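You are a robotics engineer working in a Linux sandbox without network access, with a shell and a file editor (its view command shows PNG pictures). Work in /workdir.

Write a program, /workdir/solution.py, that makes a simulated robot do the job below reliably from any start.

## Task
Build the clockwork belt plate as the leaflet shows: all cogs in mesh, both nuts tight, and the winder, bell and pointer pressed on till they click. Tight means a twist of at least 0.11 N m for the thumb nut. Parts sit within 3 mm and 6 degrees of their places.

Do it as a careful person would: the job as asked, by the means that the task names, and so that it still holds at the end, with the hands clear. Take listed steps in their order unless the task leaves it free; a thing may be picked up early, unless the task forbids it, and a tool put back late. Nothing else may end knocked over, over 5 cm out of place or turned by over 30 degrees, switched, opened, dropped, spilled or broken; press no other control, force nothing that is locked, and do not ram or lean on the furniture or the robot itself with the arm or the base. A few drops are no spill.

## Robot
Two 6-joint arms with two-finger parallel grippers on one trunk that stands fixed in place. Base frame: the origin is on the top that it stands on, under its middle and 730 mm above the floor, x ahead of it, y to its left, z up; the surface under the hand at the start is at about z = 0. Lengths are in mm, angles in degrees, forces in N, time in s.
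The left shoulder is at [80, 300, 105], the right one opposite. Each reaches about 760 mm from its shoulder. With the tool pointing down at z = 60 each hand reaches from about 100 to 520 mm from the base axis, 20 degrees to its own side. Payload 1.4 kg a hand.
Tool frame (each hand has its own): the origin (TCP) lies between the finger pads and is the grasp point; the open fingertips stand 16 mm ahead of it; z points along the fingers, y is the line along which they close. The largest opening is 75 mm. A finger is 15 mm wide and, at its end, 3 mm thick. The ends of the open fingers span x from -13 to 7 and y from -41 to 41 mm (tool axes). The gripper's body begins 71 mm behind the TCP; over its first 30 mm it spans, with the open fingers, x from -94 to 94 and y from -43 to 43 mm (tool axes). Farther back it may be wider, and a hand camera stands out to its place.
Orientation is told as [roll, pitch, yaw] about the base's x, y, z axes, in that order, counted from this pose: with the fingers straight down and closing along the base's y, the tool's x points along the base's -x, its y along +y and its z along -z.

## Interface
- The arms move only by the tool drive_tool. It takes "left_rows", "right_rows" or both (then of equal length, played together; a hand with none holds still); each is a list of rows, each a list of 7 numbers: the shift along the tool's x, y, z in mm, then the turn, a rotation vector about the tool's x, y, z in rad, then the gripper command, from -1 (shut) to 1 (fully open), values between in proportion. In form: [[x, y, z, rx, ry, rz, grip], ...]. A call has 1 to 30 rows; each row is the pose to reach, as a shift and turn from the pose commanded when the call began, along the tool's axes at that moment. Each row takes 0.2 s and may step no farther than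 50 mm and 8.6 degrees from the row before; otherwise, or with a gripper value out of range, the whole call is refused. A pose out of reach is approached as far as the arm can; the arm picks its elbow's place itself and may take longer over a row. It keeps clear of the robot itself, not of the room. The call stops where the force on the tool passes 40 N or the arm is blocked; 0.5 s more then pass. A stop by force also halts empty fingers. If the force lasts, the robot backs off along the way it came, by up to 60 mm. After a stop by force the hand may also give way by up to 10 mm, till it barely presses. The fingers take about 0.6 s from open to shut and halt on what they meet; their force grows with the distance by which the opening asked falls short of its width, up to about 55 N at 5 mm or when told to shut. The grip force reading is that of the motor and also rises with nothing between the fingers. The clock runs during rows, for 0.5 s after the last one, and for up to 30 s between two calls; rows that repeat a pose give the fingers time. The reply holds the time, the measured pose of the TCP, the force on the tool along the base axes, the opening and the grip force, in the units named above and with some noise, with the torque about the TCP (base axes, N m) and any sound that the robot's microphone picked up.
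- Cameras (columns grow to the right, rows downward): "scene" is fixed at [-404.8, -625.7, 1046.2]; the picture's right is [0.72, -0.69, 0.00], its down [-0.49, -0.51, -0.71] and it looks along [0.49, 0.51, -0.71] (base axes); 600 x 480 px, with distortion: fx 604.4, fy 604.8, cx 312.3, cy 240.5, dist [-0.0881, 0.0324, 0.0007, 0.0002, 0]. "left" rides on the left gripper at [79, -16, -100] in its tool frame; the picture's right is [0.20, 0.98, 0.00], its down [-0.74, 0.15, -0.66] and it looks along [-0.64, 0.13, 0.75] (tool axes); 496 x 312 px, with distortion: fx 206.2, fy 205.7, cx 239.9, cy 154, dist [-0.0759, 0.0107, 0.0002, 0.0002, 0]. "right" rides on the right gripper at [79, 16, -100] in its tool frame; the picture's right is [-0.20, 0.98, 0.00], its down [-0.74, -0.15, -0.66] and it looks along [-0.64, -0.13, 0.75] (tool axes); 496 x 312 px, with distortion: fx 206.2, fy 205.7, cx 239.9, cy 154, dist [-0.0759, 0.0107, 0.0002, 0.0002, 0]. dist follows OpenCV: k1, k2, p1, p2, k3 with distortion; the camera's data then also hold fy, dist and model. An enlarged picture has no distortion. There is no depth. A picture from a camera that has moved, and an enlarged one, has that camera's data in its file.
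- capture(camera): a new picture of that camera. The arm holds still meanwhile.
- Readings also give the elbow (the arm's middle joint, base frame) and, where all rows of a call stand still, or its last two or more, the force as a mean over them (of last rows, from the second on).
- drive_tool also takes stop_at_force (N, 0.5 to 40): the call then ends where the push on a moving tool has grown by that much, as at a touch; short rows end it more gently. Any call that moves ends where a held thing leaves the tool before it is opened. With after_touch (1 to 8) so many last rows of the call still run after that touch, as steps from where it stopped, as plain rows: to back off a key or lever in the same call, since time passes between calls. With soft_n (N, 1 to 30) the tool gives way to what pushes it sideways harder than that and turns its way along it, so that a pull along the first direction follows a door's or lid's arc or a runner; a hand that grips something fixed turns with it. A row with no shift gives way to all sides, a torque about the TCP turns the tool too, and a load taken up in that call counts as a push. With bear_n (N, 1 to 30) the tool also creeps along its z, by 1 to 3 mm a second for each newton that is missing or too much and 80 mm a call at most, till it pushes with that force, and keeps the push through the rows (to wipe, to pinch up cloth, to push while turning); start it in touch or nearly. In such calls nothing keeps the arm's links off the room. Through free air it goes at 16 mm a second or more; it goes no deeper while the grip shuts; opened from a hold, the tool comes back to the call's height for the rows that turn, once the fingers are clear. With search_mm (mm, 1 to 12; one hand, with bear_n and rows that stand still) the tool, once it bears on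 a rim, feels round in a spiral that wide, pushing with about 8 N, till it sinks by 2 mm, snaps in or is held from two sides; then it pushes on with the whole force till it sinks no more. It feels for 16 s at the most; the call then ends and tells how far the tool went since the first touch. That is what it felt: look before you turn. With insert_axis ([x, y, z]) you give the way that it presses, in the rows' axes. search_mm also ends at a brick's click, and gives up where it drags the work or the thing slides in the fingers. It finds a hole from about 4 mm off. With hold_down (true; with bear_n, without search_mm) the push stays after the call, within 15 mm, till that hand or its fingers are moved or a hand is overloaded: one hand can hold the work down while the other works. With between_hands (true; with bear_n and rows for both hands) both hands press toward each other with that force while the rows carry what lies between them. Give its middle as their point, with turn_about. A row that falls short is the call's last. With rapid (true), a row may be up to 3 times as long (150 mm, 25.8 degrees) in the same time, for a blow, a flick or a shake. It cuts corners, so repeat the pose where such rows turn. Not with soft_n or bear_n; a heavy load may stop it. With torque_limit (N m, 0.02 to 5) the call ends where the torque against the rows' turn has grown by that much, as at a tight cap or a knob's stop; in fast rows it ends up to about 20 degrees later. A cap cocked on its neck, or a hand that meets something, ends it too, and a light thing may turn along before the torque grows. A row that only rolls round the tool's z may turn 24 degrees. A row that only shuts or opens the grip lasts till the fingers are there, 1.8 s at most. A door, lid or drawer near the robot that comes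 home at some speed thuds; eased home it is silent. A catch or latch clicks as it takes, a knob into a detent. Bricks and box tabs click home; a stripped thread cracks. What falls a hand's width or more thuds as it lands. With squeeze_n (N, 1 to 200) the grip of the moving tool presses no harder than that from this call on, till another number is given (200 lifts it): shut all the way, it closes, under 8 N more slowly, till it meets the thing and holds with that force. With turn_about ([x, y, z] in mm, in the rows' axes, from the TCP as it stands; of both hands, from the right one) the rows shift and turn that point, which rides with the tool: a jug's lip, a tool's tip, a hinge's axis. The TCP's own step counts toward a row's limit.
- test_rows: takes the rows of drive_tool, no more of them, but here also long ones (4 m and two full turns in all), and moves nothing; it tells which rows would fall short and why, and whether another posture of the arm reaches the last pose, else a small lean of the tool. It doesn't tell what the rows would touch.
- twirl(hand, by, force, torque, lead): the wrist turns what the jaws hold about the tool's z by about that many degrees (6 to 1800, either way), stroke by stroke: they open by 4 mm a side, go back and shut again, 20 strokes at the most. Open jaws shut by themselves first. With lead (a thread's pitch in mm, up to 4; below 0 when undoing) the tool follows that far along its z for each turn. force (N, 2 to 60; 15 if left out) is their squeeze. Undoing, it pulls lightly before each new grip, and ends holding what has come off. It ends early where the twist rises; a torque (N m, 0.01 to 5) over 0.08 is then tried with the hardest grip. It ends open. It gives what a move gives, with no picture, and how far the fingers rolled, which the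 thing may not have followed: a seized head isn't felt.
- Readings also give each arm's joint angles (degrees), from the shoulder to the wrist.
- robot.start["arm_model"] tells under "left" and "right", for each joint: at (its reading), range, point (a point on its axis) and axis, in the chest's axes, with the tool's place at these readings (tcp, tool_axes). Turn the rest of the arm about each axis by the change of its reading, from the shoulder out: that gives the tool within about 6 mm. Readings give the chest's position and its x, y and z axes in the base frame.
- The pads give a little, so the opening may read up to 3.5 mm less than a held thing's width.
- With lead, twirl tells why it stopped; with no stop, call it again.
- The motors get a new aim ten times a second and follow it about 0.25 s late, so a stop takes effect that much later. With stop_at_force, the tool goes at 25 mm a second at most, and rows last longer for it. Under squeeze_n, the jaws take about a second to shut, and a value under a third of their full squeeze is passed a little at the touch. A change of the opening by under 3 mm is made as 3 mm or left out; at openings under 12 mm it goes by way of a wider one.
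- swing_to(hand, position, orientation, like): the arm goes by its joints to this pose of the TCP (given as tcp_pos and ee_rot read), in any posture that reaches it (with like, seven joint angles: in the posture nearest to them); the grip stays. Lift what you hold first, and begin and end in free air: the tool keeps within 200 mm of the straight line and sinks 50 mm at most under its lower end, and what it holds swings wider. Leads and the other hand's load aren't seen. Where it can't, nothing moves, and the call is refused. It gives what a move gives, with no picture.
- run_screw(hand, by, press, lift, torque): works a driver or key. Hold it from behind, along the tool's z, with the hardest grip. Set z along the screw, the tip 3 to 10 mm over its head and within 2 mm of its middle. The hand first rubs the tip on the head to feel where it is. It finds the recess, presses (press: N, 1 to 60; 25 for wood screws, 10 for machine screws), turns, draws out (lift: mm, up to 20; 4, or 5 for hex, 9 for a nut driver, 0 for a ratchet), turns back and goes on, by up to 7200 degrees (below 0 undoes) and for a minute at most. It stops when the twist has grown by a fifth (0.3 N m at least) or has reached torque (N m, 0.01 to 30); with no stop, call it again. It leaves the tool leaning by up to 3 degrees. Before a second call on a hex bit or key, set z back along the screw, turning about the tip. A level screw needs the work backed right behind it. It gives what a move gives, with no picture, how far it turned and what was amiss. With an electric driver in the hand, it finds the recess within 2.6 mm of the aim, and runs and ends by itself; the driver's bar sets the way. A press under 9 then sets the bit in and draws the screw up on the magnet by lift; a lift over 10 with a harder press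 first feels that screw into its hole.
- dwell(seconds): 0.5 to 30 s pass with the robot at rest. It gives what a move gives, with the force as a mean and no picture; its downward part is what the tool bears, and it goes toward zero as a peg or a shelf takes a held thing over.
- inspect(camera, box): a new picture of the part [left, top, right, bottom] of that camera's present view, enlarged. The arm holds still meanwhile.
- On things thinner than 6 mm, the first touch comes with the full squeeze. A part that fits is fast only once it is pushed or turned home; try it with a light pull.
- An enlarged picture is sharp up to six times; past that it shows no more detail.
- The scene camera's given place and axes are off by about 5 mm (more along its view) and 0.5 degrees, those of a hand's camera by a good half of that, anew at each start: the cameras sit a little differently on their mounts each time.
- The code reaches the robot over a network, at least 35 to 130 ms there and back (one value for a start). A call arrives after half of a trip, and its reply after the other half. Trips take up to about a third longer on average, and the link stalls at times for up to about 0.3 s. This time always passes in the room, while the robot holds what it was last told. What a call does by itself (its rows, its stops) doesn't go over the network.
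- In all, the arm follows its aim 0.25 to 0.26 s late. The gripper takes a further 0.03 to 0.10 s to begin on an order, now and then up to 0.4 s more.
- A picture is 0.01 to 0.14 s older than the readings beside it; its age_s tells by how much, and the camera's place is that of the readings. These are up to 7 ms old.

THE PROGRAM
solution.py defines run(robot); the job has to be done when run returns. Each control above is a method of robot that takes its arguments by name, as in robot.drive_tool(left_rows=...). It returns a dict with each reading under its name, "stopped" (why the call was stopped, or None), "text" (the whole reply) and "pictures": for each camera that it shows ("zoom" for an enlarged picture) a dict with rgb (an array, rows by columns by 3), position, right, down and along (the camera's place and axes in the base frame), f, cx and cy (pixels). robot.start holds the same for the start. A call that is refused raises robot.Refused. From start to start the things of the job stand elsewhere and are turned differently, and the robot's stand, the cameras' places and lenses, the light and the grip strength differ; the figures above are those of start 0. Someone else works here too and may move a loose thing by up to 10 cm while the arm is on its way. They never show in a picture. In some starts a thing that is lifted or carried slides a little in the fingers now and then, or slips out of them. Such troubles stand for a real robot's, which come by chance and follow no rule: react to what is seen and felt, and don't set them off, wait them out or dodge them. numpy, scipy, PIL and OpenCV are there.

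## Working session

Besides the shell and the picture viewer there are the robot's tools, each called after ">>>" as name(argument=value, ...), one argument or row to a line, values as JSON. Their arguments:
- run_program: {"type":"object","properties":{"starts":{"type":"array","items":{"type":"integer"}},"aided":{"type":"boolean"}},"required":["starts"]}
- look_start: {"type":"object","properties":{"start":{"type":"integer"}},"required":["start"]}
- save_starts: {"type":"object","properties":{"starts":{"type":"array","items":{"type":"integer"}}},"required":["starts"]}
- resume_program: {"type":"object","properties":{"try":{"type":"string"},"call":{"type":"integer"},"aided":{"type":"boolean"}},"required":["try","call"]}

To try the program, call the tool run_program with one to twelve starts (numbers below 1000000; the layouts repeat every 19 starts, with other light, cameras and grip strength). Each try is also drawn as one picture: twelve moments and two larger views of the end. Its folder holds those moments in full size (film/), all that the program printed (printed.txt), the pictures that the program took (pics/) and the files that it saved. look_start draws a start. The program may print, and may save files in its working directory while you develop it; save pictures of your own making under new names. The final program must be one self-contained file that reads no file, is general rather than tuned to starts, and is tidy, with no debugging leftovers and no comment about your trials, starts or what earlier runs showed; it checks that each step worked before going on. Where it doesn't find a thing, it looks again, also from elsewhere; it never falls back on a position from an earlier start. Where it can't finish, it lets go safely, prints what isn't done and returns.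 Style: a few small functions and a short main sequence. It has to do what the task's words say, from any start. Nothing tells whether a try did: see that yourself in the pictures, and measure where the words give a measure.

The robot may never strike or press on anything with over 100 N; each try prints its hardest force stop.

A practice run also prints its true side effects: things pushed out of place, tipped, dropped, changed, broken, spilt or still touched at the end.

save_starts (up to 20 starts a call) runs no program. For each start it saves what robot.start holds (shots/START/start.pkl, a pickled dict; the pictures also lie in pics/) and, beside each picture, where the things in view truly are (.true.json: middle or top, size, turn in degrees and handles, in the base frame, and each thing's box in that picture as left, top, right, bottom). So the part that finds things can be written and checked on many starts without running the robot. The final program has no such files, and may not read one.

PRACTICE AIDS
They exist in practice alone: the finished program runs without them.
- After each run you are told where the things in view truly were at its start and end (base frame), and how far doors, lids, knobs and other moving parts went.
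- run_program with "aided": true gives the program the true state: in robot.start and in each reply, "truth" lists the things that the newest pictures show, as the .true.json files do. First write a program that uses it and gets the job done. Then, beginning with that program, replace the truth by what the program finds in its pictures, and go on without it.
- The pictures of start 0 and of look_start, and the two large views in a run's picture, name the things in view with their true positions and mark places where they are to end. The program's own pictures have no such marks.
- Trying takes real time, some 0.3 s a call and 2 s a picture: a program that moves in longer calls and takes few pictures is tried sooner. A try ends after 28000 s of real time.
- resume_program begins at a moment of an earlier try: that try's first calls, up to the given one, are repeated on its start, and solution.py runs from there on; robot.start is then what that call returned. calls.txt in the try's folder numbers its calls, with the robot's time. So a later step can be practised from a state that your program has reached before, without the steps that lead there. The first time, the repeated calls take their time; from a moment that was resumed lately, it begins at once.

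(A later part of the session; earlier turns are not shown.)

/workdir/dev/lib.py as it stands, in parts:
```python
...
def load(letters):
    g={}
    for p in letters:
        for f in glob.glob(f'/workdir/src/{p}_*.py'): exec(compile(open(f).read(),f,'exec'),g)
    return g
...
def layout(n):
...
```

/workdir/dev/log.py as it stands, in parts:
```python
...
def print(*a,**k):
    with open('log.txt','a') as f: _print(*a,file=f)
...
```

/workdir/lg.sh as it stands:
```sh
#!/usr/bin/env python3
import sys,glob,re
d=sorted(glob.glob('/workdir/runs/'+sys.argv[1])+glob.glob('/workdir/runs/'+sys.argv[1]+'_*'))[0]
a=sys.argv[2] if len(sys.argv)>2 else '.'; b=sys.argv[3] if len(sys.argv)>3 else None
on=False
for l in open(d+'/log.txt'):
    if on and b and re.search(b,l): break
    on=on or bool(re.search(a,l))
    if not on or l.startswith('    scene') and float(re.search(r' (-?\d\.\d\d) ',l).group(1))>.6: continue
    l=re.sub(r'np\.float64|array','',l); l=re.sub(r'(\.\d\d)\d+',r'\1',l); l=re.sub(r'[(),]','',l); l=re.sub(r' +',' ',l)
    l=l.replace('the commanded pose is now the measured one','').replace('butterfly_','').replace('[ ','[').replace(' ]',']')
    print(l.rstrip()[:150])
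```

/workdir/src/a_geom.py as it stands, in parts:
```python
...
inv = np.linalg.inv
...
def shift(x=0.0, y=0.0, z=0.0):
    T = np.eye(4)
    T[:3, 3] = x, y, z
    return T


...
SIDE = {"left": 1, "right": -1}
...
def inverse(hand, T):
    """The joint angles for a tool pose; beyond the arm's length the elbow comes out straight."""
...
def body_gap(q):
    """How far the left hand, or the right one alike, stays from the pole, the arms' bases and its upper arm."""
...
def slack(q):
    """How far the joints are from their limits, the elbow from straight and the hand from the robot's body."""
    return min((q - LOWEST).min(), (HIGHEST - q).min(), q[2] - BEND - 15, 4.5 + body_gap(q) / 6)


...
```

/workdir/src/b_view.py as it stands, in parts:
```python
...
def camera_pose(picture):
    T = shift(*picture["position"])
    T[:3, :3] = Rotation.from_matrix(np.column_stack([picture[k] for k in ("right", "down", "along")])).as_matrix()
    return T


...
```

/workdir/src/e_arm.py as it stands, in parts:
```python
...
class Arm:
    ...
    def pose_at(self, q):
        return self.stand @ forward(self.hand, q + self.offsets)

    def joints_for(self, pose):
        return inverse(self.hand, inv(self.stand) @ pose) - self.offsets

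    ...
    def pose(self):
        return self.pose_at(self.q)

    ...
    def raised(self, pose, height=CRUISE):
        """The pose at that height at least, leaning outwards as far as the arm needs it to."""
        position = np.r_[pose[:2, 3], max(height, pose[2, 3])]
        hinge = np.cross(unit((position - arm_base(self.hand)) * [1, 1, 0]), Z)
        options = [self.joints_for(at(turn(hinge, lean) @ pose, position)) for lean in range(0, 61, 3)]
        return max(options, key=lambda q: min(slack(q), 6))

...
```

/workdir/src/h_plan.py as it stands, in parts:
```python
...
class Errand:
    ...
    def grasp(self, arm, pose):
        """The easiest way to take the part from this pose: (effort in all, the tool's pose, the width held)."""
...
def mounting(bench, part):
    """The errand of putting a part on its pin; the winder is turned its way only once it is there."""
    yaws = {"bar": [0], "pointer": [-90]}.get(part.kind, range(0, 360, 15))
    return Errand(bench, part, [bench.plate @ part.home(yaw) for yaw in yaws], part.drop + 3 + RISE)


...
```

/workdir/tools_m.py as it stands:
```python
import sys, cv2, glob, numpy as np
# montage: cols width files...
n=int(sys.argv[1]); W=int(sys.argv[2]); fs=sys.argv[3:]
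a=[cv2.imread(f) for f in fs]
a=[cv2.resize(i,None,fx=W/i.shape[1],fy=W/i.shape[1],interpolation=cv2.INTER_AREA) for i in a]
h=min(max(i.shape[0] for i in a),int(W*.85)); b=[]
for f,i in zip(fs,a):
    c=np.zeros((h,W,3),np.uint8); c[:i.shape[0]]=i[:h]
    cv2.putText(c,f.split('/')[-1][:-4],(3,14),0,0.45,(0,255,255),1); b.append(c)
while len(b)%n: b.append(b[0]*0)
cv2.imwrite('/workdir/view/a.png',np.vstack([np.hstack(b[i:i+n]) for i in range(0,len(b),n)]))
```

```bash
cd /workdir; for s in 0 1 6 18 4 9 15 16; do echo "### $s"; grep -E "TRIAL|FAILED|check|seen" runs/028_start$s/log.txt | sed 's/np.float64//g; s/  */ /g; s/\[ /[/g; s/ \]/]/g; s/TRIAL //' | cut -c1-230; done
```

```text
### 0
black pillar (0, 0) gap [-1.42 1.06] tilt 0.4 depth [1.96 11.73] vis [10.53 -1.52 0.26 0.15] raw [0.82 0.28 11.78] top [-6.09 0.19] plate [-0.33 -0.33 0.13]
black pillar (1.5, 0) gap [2.12 -0.18] tilt 0.1 depth [2.2 11.77] vis [9.03 -1.72 0.1 0.64] raw [0.81 -0.05 10.45] top [-5.19 -0.15] plate [-0.14 -0.44 -1.14]
black pillar (-1.5, 0) gap [-1.51 -0.01] tilt 0.4 depth [2.81 11.56] vis [8.97 -1.53 0.29 0.16] raw [0.86 0.33 10.23] top [-5.14 0.3] plate [-0.61 -0.35 -1.28]
black pillar (0, 1.5) gap [0.66 0.98] tilt 0.7 depth [0.82 12.92] vis [11.14 -1.7 0.2 0.87] raw [0.75 0.33 12.55] top [-6.46 0.07] plate [0.12 0.26 -0.25]
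black pillar (0, -1.5) gap [0.4 -1.45] tilt 0.2 depth [3.85 13.24] vis [11.8 -0.84 0.76 0.59] raw [0.4 -0.64 12.49] top [-6.89 -0.81] plate [-0.02 -0.68 -0.68]
black pillar (0, 0) gap [-0.07 0.16] tilt 0.1 depth [3.07 11.58] vis [8.81 -1.54 0.16 0.24] raw [0.81 0.2 10.09] top [-5.03 0.06] plate [-0.17 -0.49 -1.3]
 check 0.61769676 -0.4658462622033035 [0.] 0.5002792162218858 -44.585216145253305
red pointer (0, 0) gap [-2.07 0.12] tilt 0.7 depth [2.41 2.67 2.67] vis [4.96 3.64 0.41 0.59] raw [-2.12 0.18 1.97] top [-3.08 0.1] plate [1.01 0.5 -0.66]
red pointer (1.5, 0) gap [1.89 0.73] tilt 0.4 depth [-0.31 10.53] vis [8.09 -2.43 0.15 0.42] raw [1.41 0.12 10.09] top [-4.91 0.04] plate [0.63 0.82 0.]
red pointer (-1.5, 0) gap [-0.48 -0.3] tilt 0.6 depth [-3.14 1.8 2.61] vis [-7.87 -11.94 0.45 2.32] raw [7.49 -0.64 1.62] top [6.68 -0.63] plate [-0.57 0.32 -1.09]
red pointer (0, 1.5) gap [-0.51 1.83] tilt 0.2 depth [1.28 2.44 2.34] vis [2.37 0.62 2.02 0.55] raw [-0.29 1.97 1.86] top [-1.21 1.98] plate [0.62 0.33 -0.52]
red pointer (0, -1.5) gap [-0.24 -2.03] tilt 0.4 depth [0.56 3.73 11.48] vis [8.64 -2.05 0.28 0.13] raw [1.18 -0.25 10.33] top [-5.3 -0.36] plate [0.78 0.55 -1.13]
red pointer (0, 0) gap [0.8 -1.27] tilt 0.5 depth [-0.59 10.77] vis [8.13 -2.84 0.34 0.19] raw [1.6 -0.34 10.47] top [-4.97 -0.35] plate [0.75 0.82 -0.28]
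 check 0.77814156 2.3910759435519164 [0.2] 0.9052009925924707 -90.67103287335179
### 1
black pillar (0, 0) gap [-0.56 -0.14] tilt 0.3 depth [-0.43 4.07] vis [2.37 -1.52 0.13 0.62] raw [1.01 -0.2 3.61] top [-0.97 -0.2] plate [0.1 -0.41 -0.5]
black pillar (1.5, 0) gap [1.28 0.26] tilt 0.2 depth [1.27 12.24] vis [9.63 -2. 0.11 0.66] raw [0.97 -0.04 11.27] top [-5.6 -0.22] plate [0.27 -0.37 -0.83]
black pillar (-1.5, 0) gap [-1.79 -0.24] tilt 0.4 depth [0.32 4.82] vis [4.32 0. 0.51 0.97] raw [0.24 -0.51 4.31] top [-2.22 -0.54] plate [0. -0.3 -0.61]
black pillar (0, 1.5) gap [0.51 1.47] tilt 0.5 depth [-0.13 4.37] vis [4.21 -0.42 0.53 0.64] raw [0.4 0.49 4.55] top [-2.2 0.48] plate [0.55 -0.14 0.13]
black pillar (0, -1.5) gap [-0.33 -0.96] tilt 0.1 depth [1.86 13.64] vis [12.4 -1.44 0.74 0.88] raw [0.67 -0.57 13.59] top [-7.33 -0.7] plate [0.41 -0.53 -0.24]
black pillar (0, 0) gap [0.48 -0.48] tilt 0.2 depth [1.37 12.05] vis [9.9 -1.86 0.06 0.45] raw [0.97 0.03 11.43] top [-5.75 -0.16] plate [0.27 -0.69 -0.73]
 check 0.62822974 -0.7661524286273034 [0.] 0.26558387988923543 -29.579748274705572
red pointer (0, 0) gap [0.05 0.28] tilt 0.1 depth [1.58 10.79] vis [8.98 -2.08 0.01 0.26] raw [1.26 -0.04 10.63] top [-6.19 0.03] plate [0.4 0.5 -0.25]
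red pointer (1.5, 0) gap [1.6 -0.01] tilt 0.0 depth [3.5 10.74] vis [9.01 -2.03 0.01 0.43] raw [1.19 -0.03 10.61] top [-6.18 -0.01] plate [1.25 0.74 -0.25]
red pointer (-1.5, 0) gap [-1.31 0.08] tilt 0.2 depth [1.99 4.7] vis [7.62 -2.4 0.04 0.51] raw [1.45 -0.04 9.49] top [-5.4 -0.] plate [-0.12 0.91 4.82]
red pointer (0, 1.5) gap [-0.52 1.21] tilt 0.2 depth [1.48 10.9] vis [9.01 -2.04 0.02 0.39] raw [1.23 -0.04 10.62] top [-6.21 0.11] plate [0.15 0.93 -0.28]
red pointer (0, -1.5) gap [-0.62 -1.31] tilt 0.2 depth [1.5 4.26] vis [2.48 -2.23 0.5 0.7] raw [1.46 -0.51 4.22] top [-1.34 -0.51] plate [0.1 0.49 -0.1]
red pointer (0, 0) gap [-0.46 -0.14] tilt 0.1 depth [1.13 10.89] vis [8.92 -2.28 0.03 0.27] raw [1.42 0.04 10.72] top [-6.14 0.08] plate [0.49 0.54 -0.26]
 check 0.77290076 1.6065297490243828 [0.] 0.9925127728678341 -90.34586606277446
### 6
butterfly winder (0, 0) gap [-0.1 -0.07] tilt 0.6 depth [2.21 9.86] vis [8.85 -0.02 0.21 0.64] raw [-0.17 -0.13 8.87] top [-3.15 0.09] plate [-1.29 0.36 -1.11]
butterfly winder (1.5, 0) gap [1.1 -0.23] tilt 0.1 depth [2.6 11.07] vis [8.75 -0.1 0.14 0.66] raw [-0.15 -0.12 8.85] top [-3.13 -0.17] plate [-0.46 -0.34 -2.29]
butterfly winder (-1.5, 0) gap [-1.24 0.47] tilt 0.3 depth [0.98 3.18 9.83] vis [9.07 0.19 0.21 0.18] raw [-0.11 -0.18 8.9] top [-3.18 -0.19] plate [-2.83 -0.2 -0.94]
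butterfly winder (0, 1.5) gap [0.29 1.1] tilt 0.1 depth [1.6 10.08] vis [8.89 0.05 0.07 0.49] raw [-0.14 -0.13 8.84] top [-3.15 -0.23] plate [-1.67 0.36 -1.22]
butterfly winder (0, -1.5) gap [0.18 -1.66] tilt 0.2 depth [1.13 10.02] vis [9.16 0.41 0.3 0.35] raw [-0.12 -0.21 8.79] top [-3.18 -0.36] plate [-1.53 0.09 -1.1]
butterfly winder (0, 0) gap [0.12 -0.34] tilt 0.3 depth [1.63 9.84] vis [9.32 0.51 0.24 0.27] raw [-0.2 -0.18 8.85] top [-3.26 -0.36] plate [-1.04 0.22 -0.91]
 check 0.65394664 1.3232597365033514 [0.02] 0.22548701799087686 -15.432751189833754
cream collar (0, 0) gap [-1.07 1.] tilt 0.6 depth [6.05 13.72] vis [12.92 0.46 0.24 0.45] raw [-0.34 0.27 12.59] top [-11.59 -0.16] plate [-0.58 -0.03 -1.42]
cream collar (1.5, 0) gap [0.84 0.54] tilt 0.5 depth [1.3 5.96] vis [5.17 1.98 0.26 4.54] raw [-1.78 0.2 3.74] top [-4.81 0.17] plate [-0.24 -0.01 -1.26]
cream collar (-1.5, 0) gap [-0.85 0.04] tilt 0.2 depth [2.41 7.78] vis [7.98 0.9 0.12 1.46] raw [-0.54 0.21 7.34] top [-7.14 0.4] plate [-0.37 -0.41 -0.28]
cream collar (0, 1.5) gap [-0.53 1.56] tilt 0.1 depth [2.14 3.32 5.2] vis [3.95 0.65 0.38 0.31] raw [-0.45 0.34 3.49] top [-3.31 0.3] plate [-0.07 -0.02 -1.46]
cream collar (0, -1.5) gap [0.05 -1.21] tilt 0.3 depth [1.84 8.08] vis [8. 0.72 0.12 1.07] raw [-0.43 0.13 7.49] top [-7.17 -0.13] plate [-0.41 -0.34 -0.71]
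cream collar (0, 0) gap [-0.41 0.24] tilt 0.5 depth [4.53 10.94] vis [10.39 -1.13 0.05 0.47] raw [0.76 0.1 11.19] top [-9.34 -0.28] plate [-0.2 0.09 -0.9]
 check 0.60559654 -0.3192955304557477 [0.03] 0.47645805742975433 -0.48427528277948173
### 18
butterfly winder (0, 0) gap [-0.52 1.69] tilt 0.2 depth [1.09 9.39] vis [8.65 -0.06 0.03 0.78] raw [-0.17 -0.08 8.71] top [-2.92 -0.08] plate [-2.2 -0.22 -0.65]
butterfly winder (1.5, 0) gap [1.67 -0.42] tilt 0.1 depth [1.88 3.05 9.43] vis [7.86 -1.09 0.09 0.34] raw [0.3 0.1 8.88] top [-2.55 0.21] plate [-1.27 -0.24 -0.65]
butterfly winder (-1.5, 0) gap [-1.92 0.59] tilt 0.1 depth [1.51 3.2 9.51] vis [8.88 0.18 0. 0.3] raw [-0.12 -0.07 8.71] top [-2.91 -0.15] plate [-2.91 0.55 -0.85]
butterfly winder (0, 1.5) gap [-0.89 1.37] tilt 0.1 depth [2.25 9.63] vis [8.81 0.09 0.1 0.76] raw [-0.1 -0.11 8.72] top [-2.89 -0.06] plate [-1.62 -0.06 -0.98]
butterfly winder (0, -1.5) gap [0.57 -0.72] tilt 0.3 depth [2.03 9.37] vis [8.71 -0.12 0.18 0.34] raw [-0.03 -0.11 8.83] top [-2.85 -0.13] plate [-0.77 -0.31 -0.64]
butterfly winder (0, 0) gap [-0.29 1.8] tilt 0.3 depth [2.16 9.29] vis [8.91 0.09 0.03 0.43] raw [-0.09 -0.14 8.82] top [-2.91 -0.11] plate [-1.37 0.1 -0.58]
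 check 0.6901179 1.0451810937332286 [0.03] 0.19476164088936465 29.871657834935608
cream collar (0, 0) gap [1.13 1.48] tilt 0.3 depth [-1.3 -0.55 -0.54] vis [-2.97 -1.24 0.65 0.69] raw [1.15 0.68 -2.4] top [6.33 0.81] plate [-0.35 -0.09 -1.02]
cream collar (1.5, 0) gap [0.96 0.07] tilt 0.3 depth [-2.51 -1.81 -1.82] vis [-3.36 -3.19 0.17 0.83] raw [2.89 -0.12 -1.9] top [7.17 -0.12] plate [0.04 -0.13 -0.53]
cream collar (-1.5, 0) gap [-0.95 -0.42] tilt 0.1 depth [3.47 11.67] vis [13.74 3.24 0.17 1.03] raw [-2.91 -0.17 12.18] top [-22.7 -0.51] plate [-0.19 -0.02 0.09]
cream collar (0, 1.5) gap [1.35 0.31] tilt 0.3 depth [-2.26 -1.65 -1.59] vis [-4.15 1.14 0.04 3.19] raw [-0.75 -0.12 -4.67] top [8.66 -0.09] plate [0.05 -0.3 -0.87]
cream collar (0, -1.5) gap [0.28 -1.69] tilt 0.1 depth [-2.31 -1.44 -1.34] vis [-3.63 -0.68 2.93 6.1] raw [0.96 -3.36 -3.35] top [8.06 -3.21] plate [-0.24 0.04 -1.03]
cream collar (0, 0) gap [0.11 -0.08] tilt 0.1 depth [-1.6 -0.84 -0.82] vis [-2.66 -3.32 0.24 1.25] raw [3.08 0.14 -1.18] top [6.18 0.51] plate [-0.1 -0.61 -1.06]
the cream collar is not seen on its pin
### 4
FAILED copper double cog h
butterfly winder (0, 0) gap [-0.5 0.39] tilt 0.3 depth [1.92 9.38] vis [8.7 -0.25 0.16 0.54] raw [-0.04 -0.23 8.93] top [-3.49 -0.18] plate [-1.5 -0.8 -0.82]
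butterfly winder (1.5, 0) gap [1.55 -0.16] tilt 0.1 depth [1.22 9.56] vis [8.87 -0.12 0.12 0.53] raw [-0.01 -0.27 8.98] top [-3.52 -0.21] plate [-1.12 -0.61 -0.71]
butterfly winder (-1.5, 0) gap [-1.44 0.2] tilt 0.2 depth [0.51 3.16 3.96] vis [3.79 1.89 0.02 1.42] raw [-0.44 0.1 2.09] top [-1.14 0.11] plate [-1.08 -0.79 -1.72]
butterfly winder (0, 1.5) gap [-0.06 2.51] tilt 0.4 depth [0.61 9.61] vis [9.21 0.33 0.11 0.37] raw [-0.13 -0.21 8.91] top [-3.64 -0.05] plate [-1.51 0.14 -0.83]
butterfly winder (0, -1.5) gap [-0.2 -1.03] tilt 0.0 depth [0.71 9.67] vis [9.14 0.19 0.29 0.21] raw [-0.04 -0.24 8.97] top [-3.61 -0.18] plate [-1.41 -0.5 -0.8]
butterfly winder (0, 0) gap [0.04 -0.02] tilt 0.2 depth [0.32 10.03] vis [8.76 -0.16 0.15 0.54] raw [-0.06 -0.24 8.9] top [-3.51 -0.17] plate [-2.12 -1.04 -1.12]
 check 0.73105145 1.1313028566736714 [0.03] 0.04729541991427096 -0.3206637464963847
### 9
FAILED copper double cog st recent call last):
FAILED butterfly winder ost recent call last):
### 15
bridge bar (0, 0) gap [-0.22 0.11] tilt 0.1 depth [0.76 12.3] vis [13.53 1.23 0.6 2.11] raw [-0.93 0.65 12.65] top [-12.6 0.34] plate [0.73 0.04 0.59]
bridge bar (1.5, 0) gap [1.8 1.] tilt 0.1 depth [0.38 0.88 0.89] vis [-2.65 -4.19 0.16 1.33] raw [3. -0.29 0.28] top [3.21 -0.29] plate [0.21 0.68 -0.87]
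bridge bar (-1.5, 0) gap [-1.87 -0.14] tilt 0.2 depth [0.27 1.06 1.26] vis [2.38 3.25 0.06 1.18] raw [-2.31 0.1 0.1] top [-1.91 0.09] plate [0.08 -0.03 -1.2]
bridge bar (0, 1.5) gap [-1.53 1.88] tilt 0.3 depth [1.73 2.53 16.95] vis [15.36 -0.74 0.85 0.81] raw [0.49 0.83 15.89] top [-14.21 0.88] plate [0.28 0.92 -1.2]
bridge bar (0, -1.5) gap [0.01 -3.14] tilt 0.1 depth [0.71 1.21 1.31] vis [-0.6 -1.2 2.2 0.18] raw [0.84 -2.19 0.26] top [1.06 -2.19] plate [0.25 0.69 -0.92]
bridge bar (0, 0) gap [1.91 -1.38] tilt 0.3 depth [2.92 12.54] vis [11.91 0.06 0.34 0.79] raw [-0.08 0.32 11.86] top [-10.43 0.02] plate [0.12 0.65 -1.08]
the bridge bar is not seen on its pin
red pointer (0, 0) gap [0.13 0.55] tilt 0.2 depth [2.75 8.08] vis [7.79 0.65 0.05 0.45] raw [-0.35 -0.12 7.27] top [-5.18 -0.56] plate [0.72 -0.2 -0.74]
red pointer (1.5, 0) gap [1.96 -0.14] tilt 0.2 depth [-0.83 -0.25 -0.24] vis [-3.85 -3.39 0.4 0.17] raw [2.04 -0.43 -1.14] top [3.21 -0.43] plate [0.22 0.23 -0.86]
red pointer (-1.5, 0) gap [-1.85 0.22] tilt 0.2 depth [4.11 8.05] vis [7.88 0.79 0.11 0.72] raw [-0.4 -0.11 7.25] top [-5.3 -0.22] plate [0.46 0.45 -0.7]
red pointer (0, 1.5) gap [-0.52 2.43] tilt 0.2 depth [0.74 7.49] vis [7.72 0.62 0.06 0.38] raw [-0.35 0.02 7.23] top [-5.14 0.03] plate [0.41 0.52 -0.24]
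red pointer (0, -1.5) gap [0.77 -3.13] tilt 0.5 depth [-0.43 -0.13 -0.02] vis [-2.59 -1.6 3.66 0.14] raw [0.88 -3.7 -1.31] top [2.15 -3.73] plate [0.06 0.35 -1.19]
red pointer (0, 0) gap [0.27 -0.31] tilt 0.1 depth [1.96 8.77] vis [7.96 0.84 0.08 0.36] raw [-0.49 -0.11 7.29] top [-5.3 -0.07] plate [0.78 0.65 -1.45]
 check 0.80371034 1.596779737236417 [0.02] 1.2387892453718585 -88.73786150928679
### 16
bridge bar (0, 0) gap [-0.88 -1.] tilt 0.3 depth [3.29 13.39] vis [13.94 0.92 0.42 0.97] raw [-0.69 -0.41 13.28] top [-12.81 -0.22] plate [0.61 0.15 -0.23]
bridge bar (1.5, 0) gap [1.04 -0.02] tilt 0.1 depth [2.38 13.19] vis [13.29 -0.01 0.38 1.22] raw [-0.04 -0.41 13.3] top [-12.22 -0.2] plate [0.43 -0.69 -0.08]
bridge bar (-1.5, 0) gap [-1.1 0.1] tilt 0.2 depth [1.82 12.38] vis [13.44 1.09 0.46 1.12] raw [-0.79 -0.49 12.66] top [-12.63 -0.35] plate [0.57 -0.06 0.26]
bridge bar (0, 1.5) gap [-0.64 1.59] tilt 0.1 depth [1.13 14.05] vis [14.37 0.73 0.69 0.7] raw [-0.52 0.7 13.85] top [-13.25 1.09] plate [0.15 -0.1 -0.3]
bridge bar (0, -1.5) gap [-0.56 -1.76] tilt 0.2 depth [0.92 7.35] vis [7.62 5.21 1.42 5.09] raw [-3.85 -1.56 3.91] top [-7.13 -1.56] plate [0.54 -0.4 -1.14]
bridge bar (0, 0) gap [-0.53 -0.36] tilt 0.3 depth [-2.43 -1.65 -1.65] vis [-2.53 -1.59 0.64 2.7] raw [1.29 -0.46 -1.53] top [3.72 -0.33] plate [0.91 0.06 -0.87]
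 check 0.56466275 15.58311785827225 [0.22] 2.1920848521893292 0.60004824763423
FAILED red pointer Traceback (most recent call last):
 raise Trouble("the plate is not seen")
<run_path>.Trouble: the plate is not seen
```

```bash
cd /workdir && ./lg.sh 028_start4 "errors" "butterfly" | cut -c1-220; ./lg.sh 028_start9 "errors" | cut -c1-220; grep -A8 FAILED runs/028_start9/log.txt | cut -c1-250
```

```text
 errors right [-0.64 0.26 -0.54 -2.16 -2.04 0.5 -21.22 7.44 -0.3 0.6 -1.97 -4.39 0.06 0.11 0.09] [[-0.24 -0.05 0.19] [0.01 0.04 -0.1] [-0.08 -0.01 -0.
 v008_loose_copper_double_cog 0.95 [278.7 -238.76 9.63] 1.2
 v009_loose_single_copper_cog 0.94 [279.02 -238.67 19.28] 0.9
 loose [278.8 -238.72 9.45] 0.45
 gap [[0.37 -0.15 -0.76]] [-0.21 0.2 -0.07 -0.06 -0.14 0.24] [0.7 1.27 2.74 -4.01 1.5 1.2]
 v010_held_copper_double_cog 0.90 [0.04 -0.06 -0.04 -0.13 1.04 0.76]
 gap [[-4.18 -3.37 -2.04]] [-0. -0.17 0.7 0.75 -0.14 0.12] [0.7 -1.67 7.43 -5.76 1.5 1.2]
 v011_held_copper_double_cog 0.94 [0.19 0.15 0.11 0.58 0.1 0.14]
 v012_plate 0.79 [307.84 59.55 1.03 0.07 0.18 0.46] 504
 gap [[-2.26 -2.8 4.56]] [-0.05 -0.52 -0.16 1.06 0.01 0.14] [0.7 -1.75 7.6 -5.85 1.5 1.2]
FAILED copper double cog h
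 self.move[start q] speed=7 learn=np.[0.5 0.85 0.5 0.4 0.4 0.4]
 ~~~~~~~~~^^^^^^^^^^^^^^^^^^^^^^^^^^^^^^^^^^^^^^^^^^^^^^^^^^^^^^^^^^^^^^^^^^^^^^
 File "solution.py" line 676 in move
 self.sendaims[1:] + aims[-1:] * rest rapid=rapid **options
 ~~~~~~~~~^^^^^^^^^^^^^^^^^^^^^^^^^^^^^^^^^^^^^^^^^^^^^^^^^^^^^
 File "solution.py" line 1667 in _s2
 try: _sendselfaims**k
 ~~~~~^^^^^^^^^^^^^^^
 File "solution.py" line 663 in send
 raise Stoppedf"the {self.hand} arm stopped: {reason}"
<run_path>.Stopped: the right arm stopped: out of reach

 errors left [-0.17 -0.21 1.04 3.1 1.4 -0.49 11.44 0.94 -0.17 -0.52 -3.64 -2.68 -0.07 -0.01 0.05] [[0.04 -0.04 -0.12] [-0.13 0.03 0.2] [0.03 -0.03 -0.
 v008_loose_copper_double_cog 0.09 [236.03 -69.96 8.96] 1.2
 v009_loose_single_copper_cog 0.06 [257.43 -48.4 10.66] 1.5
FAILED copper double cog st recent call last:
 File "solution.py" line 1715 in run
 arm yaw = fetchbench part
 ~~~~~^^^^^^^^^^^^^
 File "solution.py" line 1346 in fetch
 pickbench arm errand
 ~~~~^^^^^^^^^^^^^^^^^^^^
 File "solution.py" line 1316 in pick
 grabbench arm errand sight_loose
 ~~~~^^^^^^^^^^^^^^^^^^^^^^^^^^^^^^^^^
 File "solution.py" line 1307 in grab
 error = sightbench arm part
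 File "solution.py" line 1241 in sight_loose
 raise Troublef"the {part.name} is not where it was"
<run_path>.Trouble: the copper double cog is not where it was

butterfly winder [481.9 -108.92 17.7] left inf
 v010_loose_winder 0.82 [482.09 -111.85 19.59] 102.2
 loose [482.09 -111.85 19.59] 1.69
 gap [[-2.64 1.3 2.46]] [0.08 -0.23 -0.29 1. 0.06 0.34] [0.7 -0.78 5.81 -5.03 1.5 1.2]
 gap [[-2.59 1.13 2.38]] [0.08 -0.72 0.76 0.15 0.03 0.36] [0.7 -0.78 5.81 -5.03 1.5 1.2]
 gap [[-2.2 1.11 2.48]] [0.04 -0.58 0.47 0.31 -0.05 0.24] [0.7 -0.78 5.81 -5.03 1.5 1.2]
 gap [[0.67 -0.86 2.87]] [-0.01 -0.06 -0.44 0.18 -0.02 0.23] [0.7 -0.78 5.81 -5.03 1.5 1.2]
 v011_held_winder 0.83 [0.88 -0.95 2.17 -0.71 -1.14 1.42]
butterfly winder [306.48 -113.67 17.4] left 15.18
 v012_loose_winder 0.49 [305.95 -117.67 19.83] 102.2
FAILED butterfly winder ost recent call last:
 File "solution.py" line 1715 in run
 arm yaw = fetchbench part
 ~~~~~^^^^^^^^^^^^^
 File "solution.py" line 1346 in fetch
 pickbench arm errand
 ~~~~^^^^^^^^^^^^^^^^^^^^
 File "solution.py" line 1316 in pick
 grabbench arm errand sight_loose
 ~~~~^^^^^^^^^^^^^^^^^^^^^^^^^^^^^^^^^
 File "solution.py" line 1307 in grab
 error = sightbench arm part
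 File "solution.py" line 1241 in sight_loose
 raise Troublef"the {part.name} is not where it was"
<run_path>.Trouble: the butterfly winder is not where it was

FAILED copper double cog st recent call last):
  File "solution.py", line 1715, in run
    arm, yaw = fetch(bench, part)
               ~~~~~^^^^^^^^^^^^^
  File "solution.py", line 1346, in fetch
    pick(bench, arm, errand)
    ~~~~^^^^^^^^^^^^^^^^^^^^
  File "solution.py", line 1316, in pick
    grab(bench, arm, errand, sight_loose)
--
FAILED butterfly winder ost recent call last):
  File "solution.py", line 1715, in run
    arm, yaw = fetch(bench, part)
               ~~~~~^^^^^^^^^^^^^
  File "solution.py", line 1346, in fetch
    pick(bench, arm, errand)
    ~~~~^^^^^^^^^^^^^^^^^^^^
  File "solution.py", line 1316, in pick
    grab(bench, arm, errand, sight_loose)
```

```bash
cd /workdir && sed -n 55,72p runs/028_start4/calls.txt | cut -c1-400; grep -n "reach" -A1 runs/028_start4/log.txt runs/026_start31/log.txt runs/026_start19/log.txt| cut -c1-420; python3 tools_m.py 2 700 runs/028_start9/v012*.jpg runs/028_start4/v012*.jpg
```

```text
55 101.6 s swing_to
56 106.1 s drive_tool
57 108.1 s drive_tool
58 109.3 s drive_tool
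59 110.7 s drive_tool
60 115.6 s drive_tool
61 115.9 s inspect
62 118.7 s drive_tool
63 121.1 s drive_tool
64 122.8 s drive_tool
65 124.0 s drive_tool
66 124.3 s inspect
67 130.6 s drive_tool
68 132.8 s drive_tool
69 133.3 s inspect
70 133.7 s inspect
71 136.3 s drive_tool
72 138.7 s drive_tool
runs/028_start4/log.txt:46:<run_path>.Stopped: the right arm stopped: out of reach
runs/028_start4/log.txt-47-
--
runs/026_start31/log.txt:161:Setback: the right arm stopped: out of reach.
runs/026_start31/log.txt-162-copper double cog [ 305.77 -307.43    7.52] right 11.49011546447417
--
runs/026_start31/log.txt:677:Setback: the left arm stopped: out of reach.
runs/026_start31/log.txt-678-    v236_plate 0.65 [333.98  65.29   1.08   0.16  -0.1   12.73] 906
--
runs/026_start31/log.txt:697:Setback: the left arm stopped: out of reach.
runs/026_start31/log.txt-698-    v242_plate 0.63 [344.03  59.36  -0.28  -0.62  -0.04  16.59] 635
--
runs/026_start19/log.txt:376:Setback: the left arm stopped: out of reach.
runs/026_start19/log.txt-377-    ! 505 drive_tool None ['stops so far: 1']
--
runs/026_start19/log.txt:385:Setback: the left arm stopped: out of reach.
runs/026_start19/log.txt-386-    ! 512 drive_tool None ['stops so far: 1']
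--
runs/026_start19/log.txt:397:Setback: the left arm stopped: out of reach.
runs/026_start19/log.txt-398-FAILED thumb nut Traceback (most recent call last):
--
runs/026_start19/log.txt:537:Setback: the left arm stopped: out of reach.
runs/026_start19/log.txt-538-    ! 613 drive_tool None ['stops so far: 2']
--
runs/026_start19/log.txt:568:Setback: the left arm stopped: out of reach.
runs/026_start19/log.txt-569-    ! 653 drive_tool None ['stops so far: 2']
--
runs/026_start19/log.txt:574:Setback: the left arm stopped: out of reach.
runs/026_start19/log.txt-575-FAILED thumb nut Traceback (most recent call last):
```

View /workdir/view/a.png

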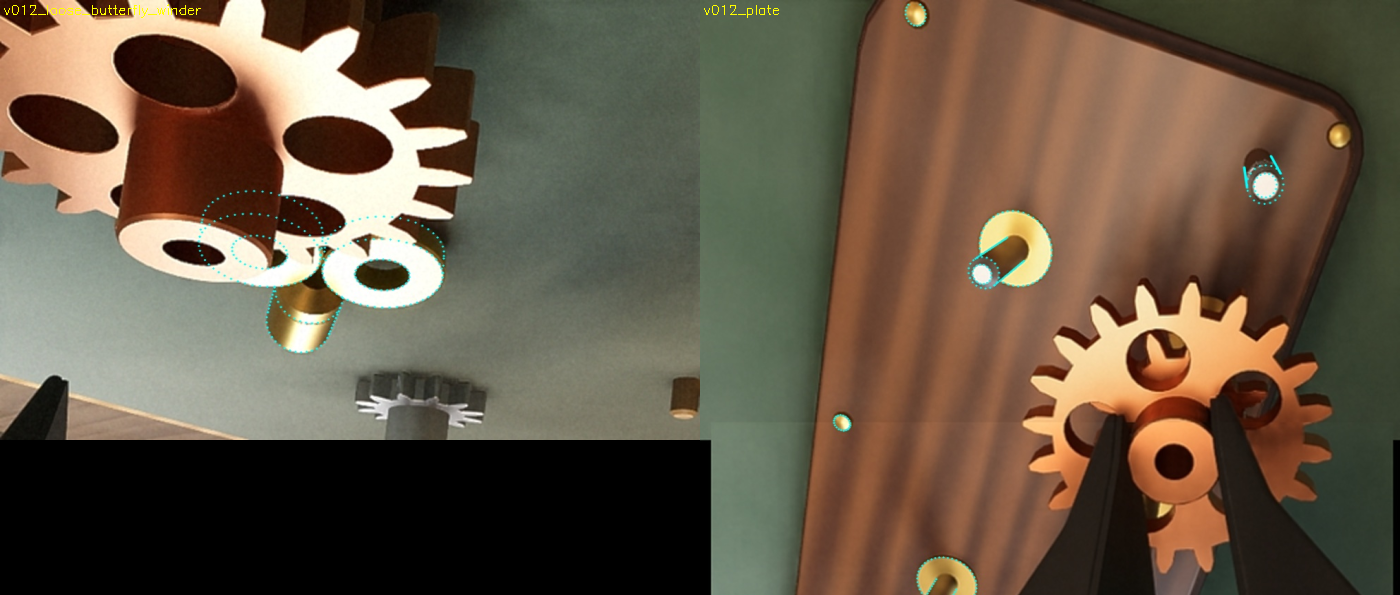

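```bash
cd /workdir && cat > dev/t_q.py <<'EOF'
from lib import *
def qs(run,hand,lo,hi):
    p0=json.load(open(f'../runs/{run}/pics/000_{hand}.json'))
    lens=shift(79,-16*SIDE[hand],-100); s=SIDE[hand]
    lens[:3,:3]=Rotation.from_matrix(np.column_stack([[.2*s,.98,0],[-.74,.15*s,-.66],[-.64,.13*s,.75]])).as_matrix()
    for f in sorted(glob.glob(f'../runs/{run}/pics/*_zoom.json')):
        n=int(f.split('/')[-1].split('_')[0])
        if lo<=n<=hi:
            d=json.load(open(f)); T=camera_pose(d)@inv(lens); q=inverse(hand,T); print(n,T[:3,3],q,'slack %.1f gap %.0f'%(slack(q),body_gap(q)))
qs(sys.argv[1],sys.argv[2],int(sys.argv[3]),int(sys.argv[4]))
EOF
cd dev; python3 t_q.py 028_start4 right 60 75; ls ../runs/028_start4/pics | tail -3;  python3 -c "
import pickle
s=pickle.load(open('/workdir/shots/0/start.pkl','rb'))
for j in s['arm_model']['right']['joints'] if 'joints' in s['arm_model']['right'] else s['arm_model']['right']: print(j)
"; cd ..; sed -n 150,162p runs/026_start31/log.txt | cut -c1-200; grep "== step 2" runs/026_start31/log.txt; cd dev; python3 t_q.py 026_start31 right 230 262
```

```text
60 [351.17  86.66  88.  ] [ 43.74  47.67  48.79  83.17  77.34 104.29] slack 4.8 gap 139
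61 [351.17  86.66  88.  ] [ 43.74  47.67  48.79  83.17  77.34 104.29] slack 4.8 gap 139
73 [464.97 -83.31  53.6 ] [ 21.34  28.46  88.15  40.42  60.14 -47.87] slack 40.6 gap 217
155_zoom.png
159_zoom.json
159_zoom.png
at
range
point
axis
slides
tcp
tool_axes
    v055_held_large_gold_cog 0.83 [-0.43 -0.56  1.22  0.04 -0.2  -0.37]
  check 0.8264089 0.23094829211802353 [0.] 0.201483625461887 44.702775114442545
== step 2 copper double cog: call 224, 982 s, sim 324
copper double cog [ 313.64 -301.87    9.23] right 9.832044171714097
    v056_loose_copper_double_cog 0.94 (array([ 304.75, -306.8 ,    8.05]), 1.4)
    v057_loose_single_copper_cog 0.93 (array([ 305.28, -306.84,   17.16]), 1.3)
  loose [ 304.82 -306.83    7.8 ] -1.197673758809798
   gap [[-1.2  -0.63 -1.02]] [-0.13 -0.11  0.44 -0.27  0.07  0.13] [ 0.7   1.25  2.72 -3.97  1.5   1.2 ]
   gap [[-0.98 -1.63 -1.12]] [-0.13 -0.14  0.46 -0.35  0.33 -0.07] [ 0.7   1.25  2.72 -3.97  1.5   1.2 ]
   gap [[-0.57  0.24 -0.95]] [ 0.   -0.08  0.33 -0.28 -0.13 -0.23] [ 0.7   1.25  2.72 -3.97  1.5   1.2 ]
    v058_held_copper_double_cog 0.89 [ 1.03 -0.22 -0.29 -0.25  0.82  0.61]
Setback: the right arm stopped: out of reach.
copper double cog [ 305.77 -307.43    7.52] right 11.49011546447417
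== step 2 copper double cog: call 224, 982 s, sim 324
230 [304.05 105.6   81.89] [58.6  39.89 60.13 62.   88.54 -1.55] slack 26.0 gap 168
231 [303.59 105.15  81.56] [58.61 39.85 60.25 62.04 88.54 -1.51] slack 26.0 gap 168
243 [301.99 103.21  80.98] [58.64 38.5  62.7  60.45 88.46 -1.65] slack 27.6 gap 168
247 [305.72 110.14  80.4 ] [58.75 49.67 42.98 74.79 88.45 -2.33] slack 13.2 gap 137
255 [301.17 102.62  89.24] [58.77 52.95 34.83 82.76 88.6  -2.05] slack 5.2 gap 112
257 [ 329.49 -302.63   79.91] [-1.06 24.2  90.1  81.23 89.62  1.66] slack 6.8 gap 92
258 [ 329.51 -302.38   80.02] [-1.01 24.2  90.08 81.25 89.62  1.66] slack 6.7 gap 92
```

```bash
cd /workdir && ./lg.sh 026_start19 "== step 10" "== step 11" | grep -v "stops so far" | cut -c1-200 | head -24; cd dev; python3 t_q.py 026_start19 left 455 472; python3 - <<'EOF'
from lib import *
b=layout(0); 
for p in b.parts[:10]: p.yaw=0; p.fitted=True
p=[p for p in b.parts if p.kind=='nut' and p.pose[0,3]<200][0]
for p.pin in ('left post','right post'):
  e=mounting(b,p)
  for arm in b.arms:
    c,g,w=e.grasp(arm,p.pose)
    if g is None: print(arm.hand,None); continue
    for T in (g,arm.pose_at(arm.raised(g))):
        q=arm.joints_for(T); print(p.pin,arm.hand,round(c,1),q,round(body_gap(q)))
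EOF
```

```text
== step 10 thumb nut: call 495 2048 s sim 749
thumb nut [119.78 -149.32 -0.1] left 3.84
Setback: the left arm stopped: stopped in row 21 left hand: the arm was blocked arm near the robot's body; .
thumb nut [119.78 -149.32 -0.1] left 5.15
 v135_loose_thumb_nut 0.63 [119.74 -149.01 3.84] 1.1
 loose [119.45 -149.1 4.32] 4.32
Setback: the left arm stopped: out of reach.
thumb nut [119.45 -149.1 0.] left 4.17
 v136_loose_thumb_nut 0.60 [119.21 -147.43 3.69] 0.9
 loose [118.84 -147.57 4.22] 4.22
Setback: the left arm stopped: out of reach.
thumb nut [118.84 -147.57 0.] left 3.98
Setback: the left arm stopped: stopped in row 10 left hand: the arm was blocked arm near the robot's body; .
thumb nut [118.84 -147.57 0.] left 4.89
Setback: the left arm stopped: out of reach.
FAILED thumb nut Traceback most recent call last:
 File "solution.py" line 1678 in run
 try: installbenchpart
 ~~~~~~~^^^^^^^^^^^^
 File "solution.py" line 1580 in install
 raise Troublef"the {part.name} could not be fitted"
<run_path>.Trouble: the thumb nut could not be fitted

455 [341.31 -29.53 118.36] [49.49 23.83 77.66 55.24 90.45  1.94] slack 32.8 gap 183
462 [339.35 -27.56 115.18] [49.68 23.2  79.27 54.31 90.95  2.28] slack 33.7 gap 184
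463 [339.1  -27.42 115.16] [49.69 23.19 79.27 54.38 90.96  2.3 ] slack 33.6 gap 184
469 [340.37 -23.92 118.83] [49.25 23.   78.65 55.41 90.81  1.87] slack 32.6 gap 183
470 [340.22 -23.67 118.9 ] [49.24 23.   78.62 55.5  90.81  1.86] slack 32.5 gap 183
471 [340.22 -23.67 118.91] [49.24 23.   78.62 55.5  90.81  1.85] slack 32.5 gap 183
left post left 2.6 [79.37 46.8  62.86 70.34 90.   64.37] 25
left post left 2.6 [79.17 40.34 52.14 81.55 89.45 64.2 ] 31
right None
right post left 7.3 [79.37 46.8  62.86 70.34 90.   64.37] 25
right post left 7.3 [79.17 40.34 52.14 81.55 89.45 64.2 ] 31
right post right 4.3 [ 68.39 -10.52 138.82  51.7   90.    23.39] 28
right post right 4.3 [ 68.39 -15.59 120.26  75.33  90.    23.39] 59
```

```bash
cd /workdir && grep -l test_rows dev/*.py; ls dev; f=$(grep -l test_rows dev/*.py | tail -1); cat $f; ls runs/024_start10 runs/022_start0| head -30
```

```text
_r.py
c1.py
c2.py
c3.py
calarm.py
calarm2.py
calplate.py
calplate2.py
dims.py
dims2.py
e1.py
e2.py
e3.py
e4.py
ed.py
fing.py
fing2.py
fr.py
kin.py
lib.py
log.py
m1.py
misc.py
r.py
selfc.py
selfc2.py
st.py
t2.py
t_find.py
t_park.py
t_plan.py
t_q.py
t_search.py
undef.py
vis0.py
x1.py
x2.py
x3.py
x4.py
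x5.py
x6.py
runs/022_start0:
calls.txt
film
film.png
pics
printed.txt
reach.pkl
solution.py

runs/024_start10:
calls.txt
film
film.png
log.txt
pics
printed.txt
solution.py
v001_loose_silver_bell.jpg
v001_loose_silver_bell.pkl
v002_bell-1.5_20.jpg
v003_bell0_20.jpg
v004_bell2_20.jpg
v005_bell4_20.jpg
v006_bell6_20.jpg
v007_bell9_20.jpg
v008_bell-1.5_200.jpg
v009_bell0_200.jpg
v010_bell2_200.jpg
v011_bell4_200.jpg
```

```bash
cd /workdir && tail -32 runs/022_start0/solution.py; cat dev/selfc2.py; head -c 600 runs/022_start0/printed.txt
```

```text
    for d in st['arms']:
        a=Arm.__new__(Arm); a.__dict__.update(d); a.robot=r; a.command=d.get('command',a.aim); b.arms.append(a)
    return b,st['i']
def truth(robot,*names):
    r=robot.capture(camera='left'); r2=robot.capture(camera='scene'); seen=[]
    T=r.get('truth',[]),r2.get('truth',[])
    for t in T:
        for o in (t if isinstance(t,list) else t.get('things',[])):
            line=(o['name'],o.get('centre'),o.get('yaw'),o.get('tilt'))
            if any(n in o['name'] for n in names) and line not in seen: seen.append(line)
    print('    truth',seen)
_SL=[]; _send=Arm.send
def _s2(self,aims,**k):
    try: _send(self,aims,**k)
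    finally:
        _SL.append((self.hand,self.q,self.command,self.reply[self.hand+'_force'],self.reply[self.hand+'_torque'])); pass
Arm.send=_s2


def run(robot):
    bench=Bench(robot); bench.arms[1].park(); arm=bench.arms[0]; rng=np.random.default_rng(int(abs(robot.start['right_tcp_pos'][2])*1000)); out=[]
    arm.move([arm.joints_for(shift(290,150,115)@turn(Z,-30)@DOWN)])
    while len(out)<450:
        p=np.array([rng.uniform(40,260),rng.uniform(-130,420),rng.choice([22,22,60,115])])
        if min(norm(p[:2]),norm(p[:2]-[60,300]))>215: continue
        T=shift(*p)@turn(Z,rng.uniform(-180,180))@turn(Y,-rng.choice([0,0,8,16,24,32,-8,-16]))@DOWN
        q=arm.joints_for(T)
        if slack(q)<3: continue
        mid=(q+arm.q)/2
        r=robot.test_rows(left_rows=arm.rows([mid,q])['left_rows'])
        out.append((T,q,r['text']))
    pickle.dump(out,open('reach.pkl','wb'))
exec(open('/workdir/dev/lib.py').read())
from scipy.optimize import minimize
D=[x for s in (0,7) for x in pickle.load(open(f'/workdir/runs/022_start{s}/reach.pkl','rb'))]
D=[(T,q,t) for T,q,t in D if 'joint' not in t]; bad=np.array(['body' in t for T,q,t in D])
TT=np.array([forward('left',q) for T,q,t in D]); SH=np.array([shift(*arm_base("left")) @ turn(Z, -q[0]) @ shift(SHOULDER) @ turn(Y, q[1]) for T,q,t in D])
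def model(x):
    balls=x[:20].reshape(5,4); rp,rf,hb,rb,ru=x[20:25]
    C=np.einsum('nij,bj->nbi',TT[:,:3,:3],balls[:,:3])+TT[:,None,:3,3]
    R=np.array([(0,0,0,0,0,900,rp),(0,0,0,0,0,10,rf),(60,300,0,0,0,hb,rb),(60,-300,0,0,0,250,78.)])
    R=np.concatenate([np.broadcast_to(R,(len(C),4,7)),np.c_[SH[:,:3,3],UPPER_ARM*SH[:,:3,2],np.full(len(C),ru)][:,None]],1)
    o=C[:,:,None]-R[:,None,:,:3]; al=R[:,None,:,3:6]; s=((o*al).sum(3)/(al**2).sum(3)).clip(0,1)
    return (norm(o-s[...,None]*al,axis=3)-R[:,None,:,6]-balls[None,:,None,3]).reshape(len(C),-1)
x0=np.r_[0,0,-5,30, -44,30,-85,50, -44,-30,-85,50, -44,0,-166,50, 79,-16,-100,22, 28,44,80,70,42.]
def loss(x,k):
    g=model(x).min(1); m=np.where(bad,g,-g)/k
    return np.log1p(np.logaddexp(0,m)).sum()+(((x-x0)/25)**2).sum()
x=x0
for k in 12,6,3: x=minimize(loss,x,args=(k,),method='BFGS',options=dict(maxiter=80)).x
print(x[:20].reshape(5,4).round(),x[20:].round()); g=model(x).min(1)
for m in (-10,-5,0,5,10,15,20): print(m,(bad&(g>m)).sum(),(~bad&(g<m)).sum())
for i in np.argsort(-g*bad)[:6]: print(g[i].round(),D[i][0][:3,3],D[i][1],D[i][2][70:150])
```

```bash
cd /workdir && ./lg.sh 028_start0 "^red pointer" | grep -v gap | cut -c1-120 | head -24; python3 tools_m.py 4 400 $(ls runs/028_start0/v*held_red*.jpg | head -8) $(ls runs/028_start18/v*held_cream*.jpg | head -4) $(ls runs/028_start1/v*held_black*.jpg | sed -n '2p;3p;14p;15p')
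```

```text
red pointer [489.89 -160.23 8.82] right 8.61
 v036_plate 0.38 [319.01 28.82 -1.72 -1.53 3.16 -2.28] 989
 v037_plate 0.53 [316.56 20.65 -1.13 -0.47 5.11 -2.5] 868
 v038_plate 0.71 [320.32 55.17 -0.35 -3.2 0.95 0.56] 1024
 v039_plate 0.60 [317.33 58.18 -0.4 -0.77 2.13 -0.04] 940
 v040_plate 0.68 [322.32 56.62 -0.13 -0.11 0.07 0.59] 793
 errors right [-0.01 0.11 -0.24 -5.91 2.57 -3.1 -26.99 16.44 -0.21 -3.98 -3.21 -7.27 0.32 0.15 0.14] [[-0.13 -0.04 0.11]
 v041_loose_red_pointer 0.79 [488. -159.26 7.74] 1.9
 loose [487.97 -159.19 7.78] -1.21
 v042_held_red_pointer 0.71 [0.21 -1.15 -4.17 -2.65 1.69 -1.39]
 v043_held_red_pointer 0.74 [0.19 -0.39 0.11 1.73 -1.19 -2.84]
 v044_plate 0.72 [318.61 55.93 0.51 -0.3 0.37 0.5] 357
 v045_held_red_pointer 0.75 [0.02 0. 0.04 0.2 0.12 -0.17]
 v046_plate 0.70 [318.91 57. -0.18 -0.31 0.4 0.47] 358
 v047_held_red_pointer 0.75 [-0.02 -0.01 0.04 -0.02 0.04 0.03]
 v048_plate 0.67 [319.18 55.97 0.41 -0.22 0.42 0.49] 487
 v049_held_red_pointer 0.73 [-0.11 -0.2 0.45 0.33 0.16 -0.28]
 v050_plate 0.70 [318.93 56.86 0.23 -0.36 0.42 0.47] 331
 v051_held_red_pointer 0.76 [0.12 0.16 -0.42 -0.22 -0.31 0.04]
 v052_plate 0.70 [319.55 56.24 1.17 -0.18 0.35 0.45] 474
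 v053_held_red_pointer 0.77 [0.03 0.02 -0.1 -0.03 -0.15 -0.07]
 v054_plate 0.68 [319.06 55.78 -0.22 -0.39 0.41 0.35] 480
 v055_held_red_pointer 0.76 [-0.01 -0.03 0.1 0.15 0.09 -0.12]
 v056_plate 0.71 [318.68 56.09 0.57 -0.23 0.37 0.43] 455
```

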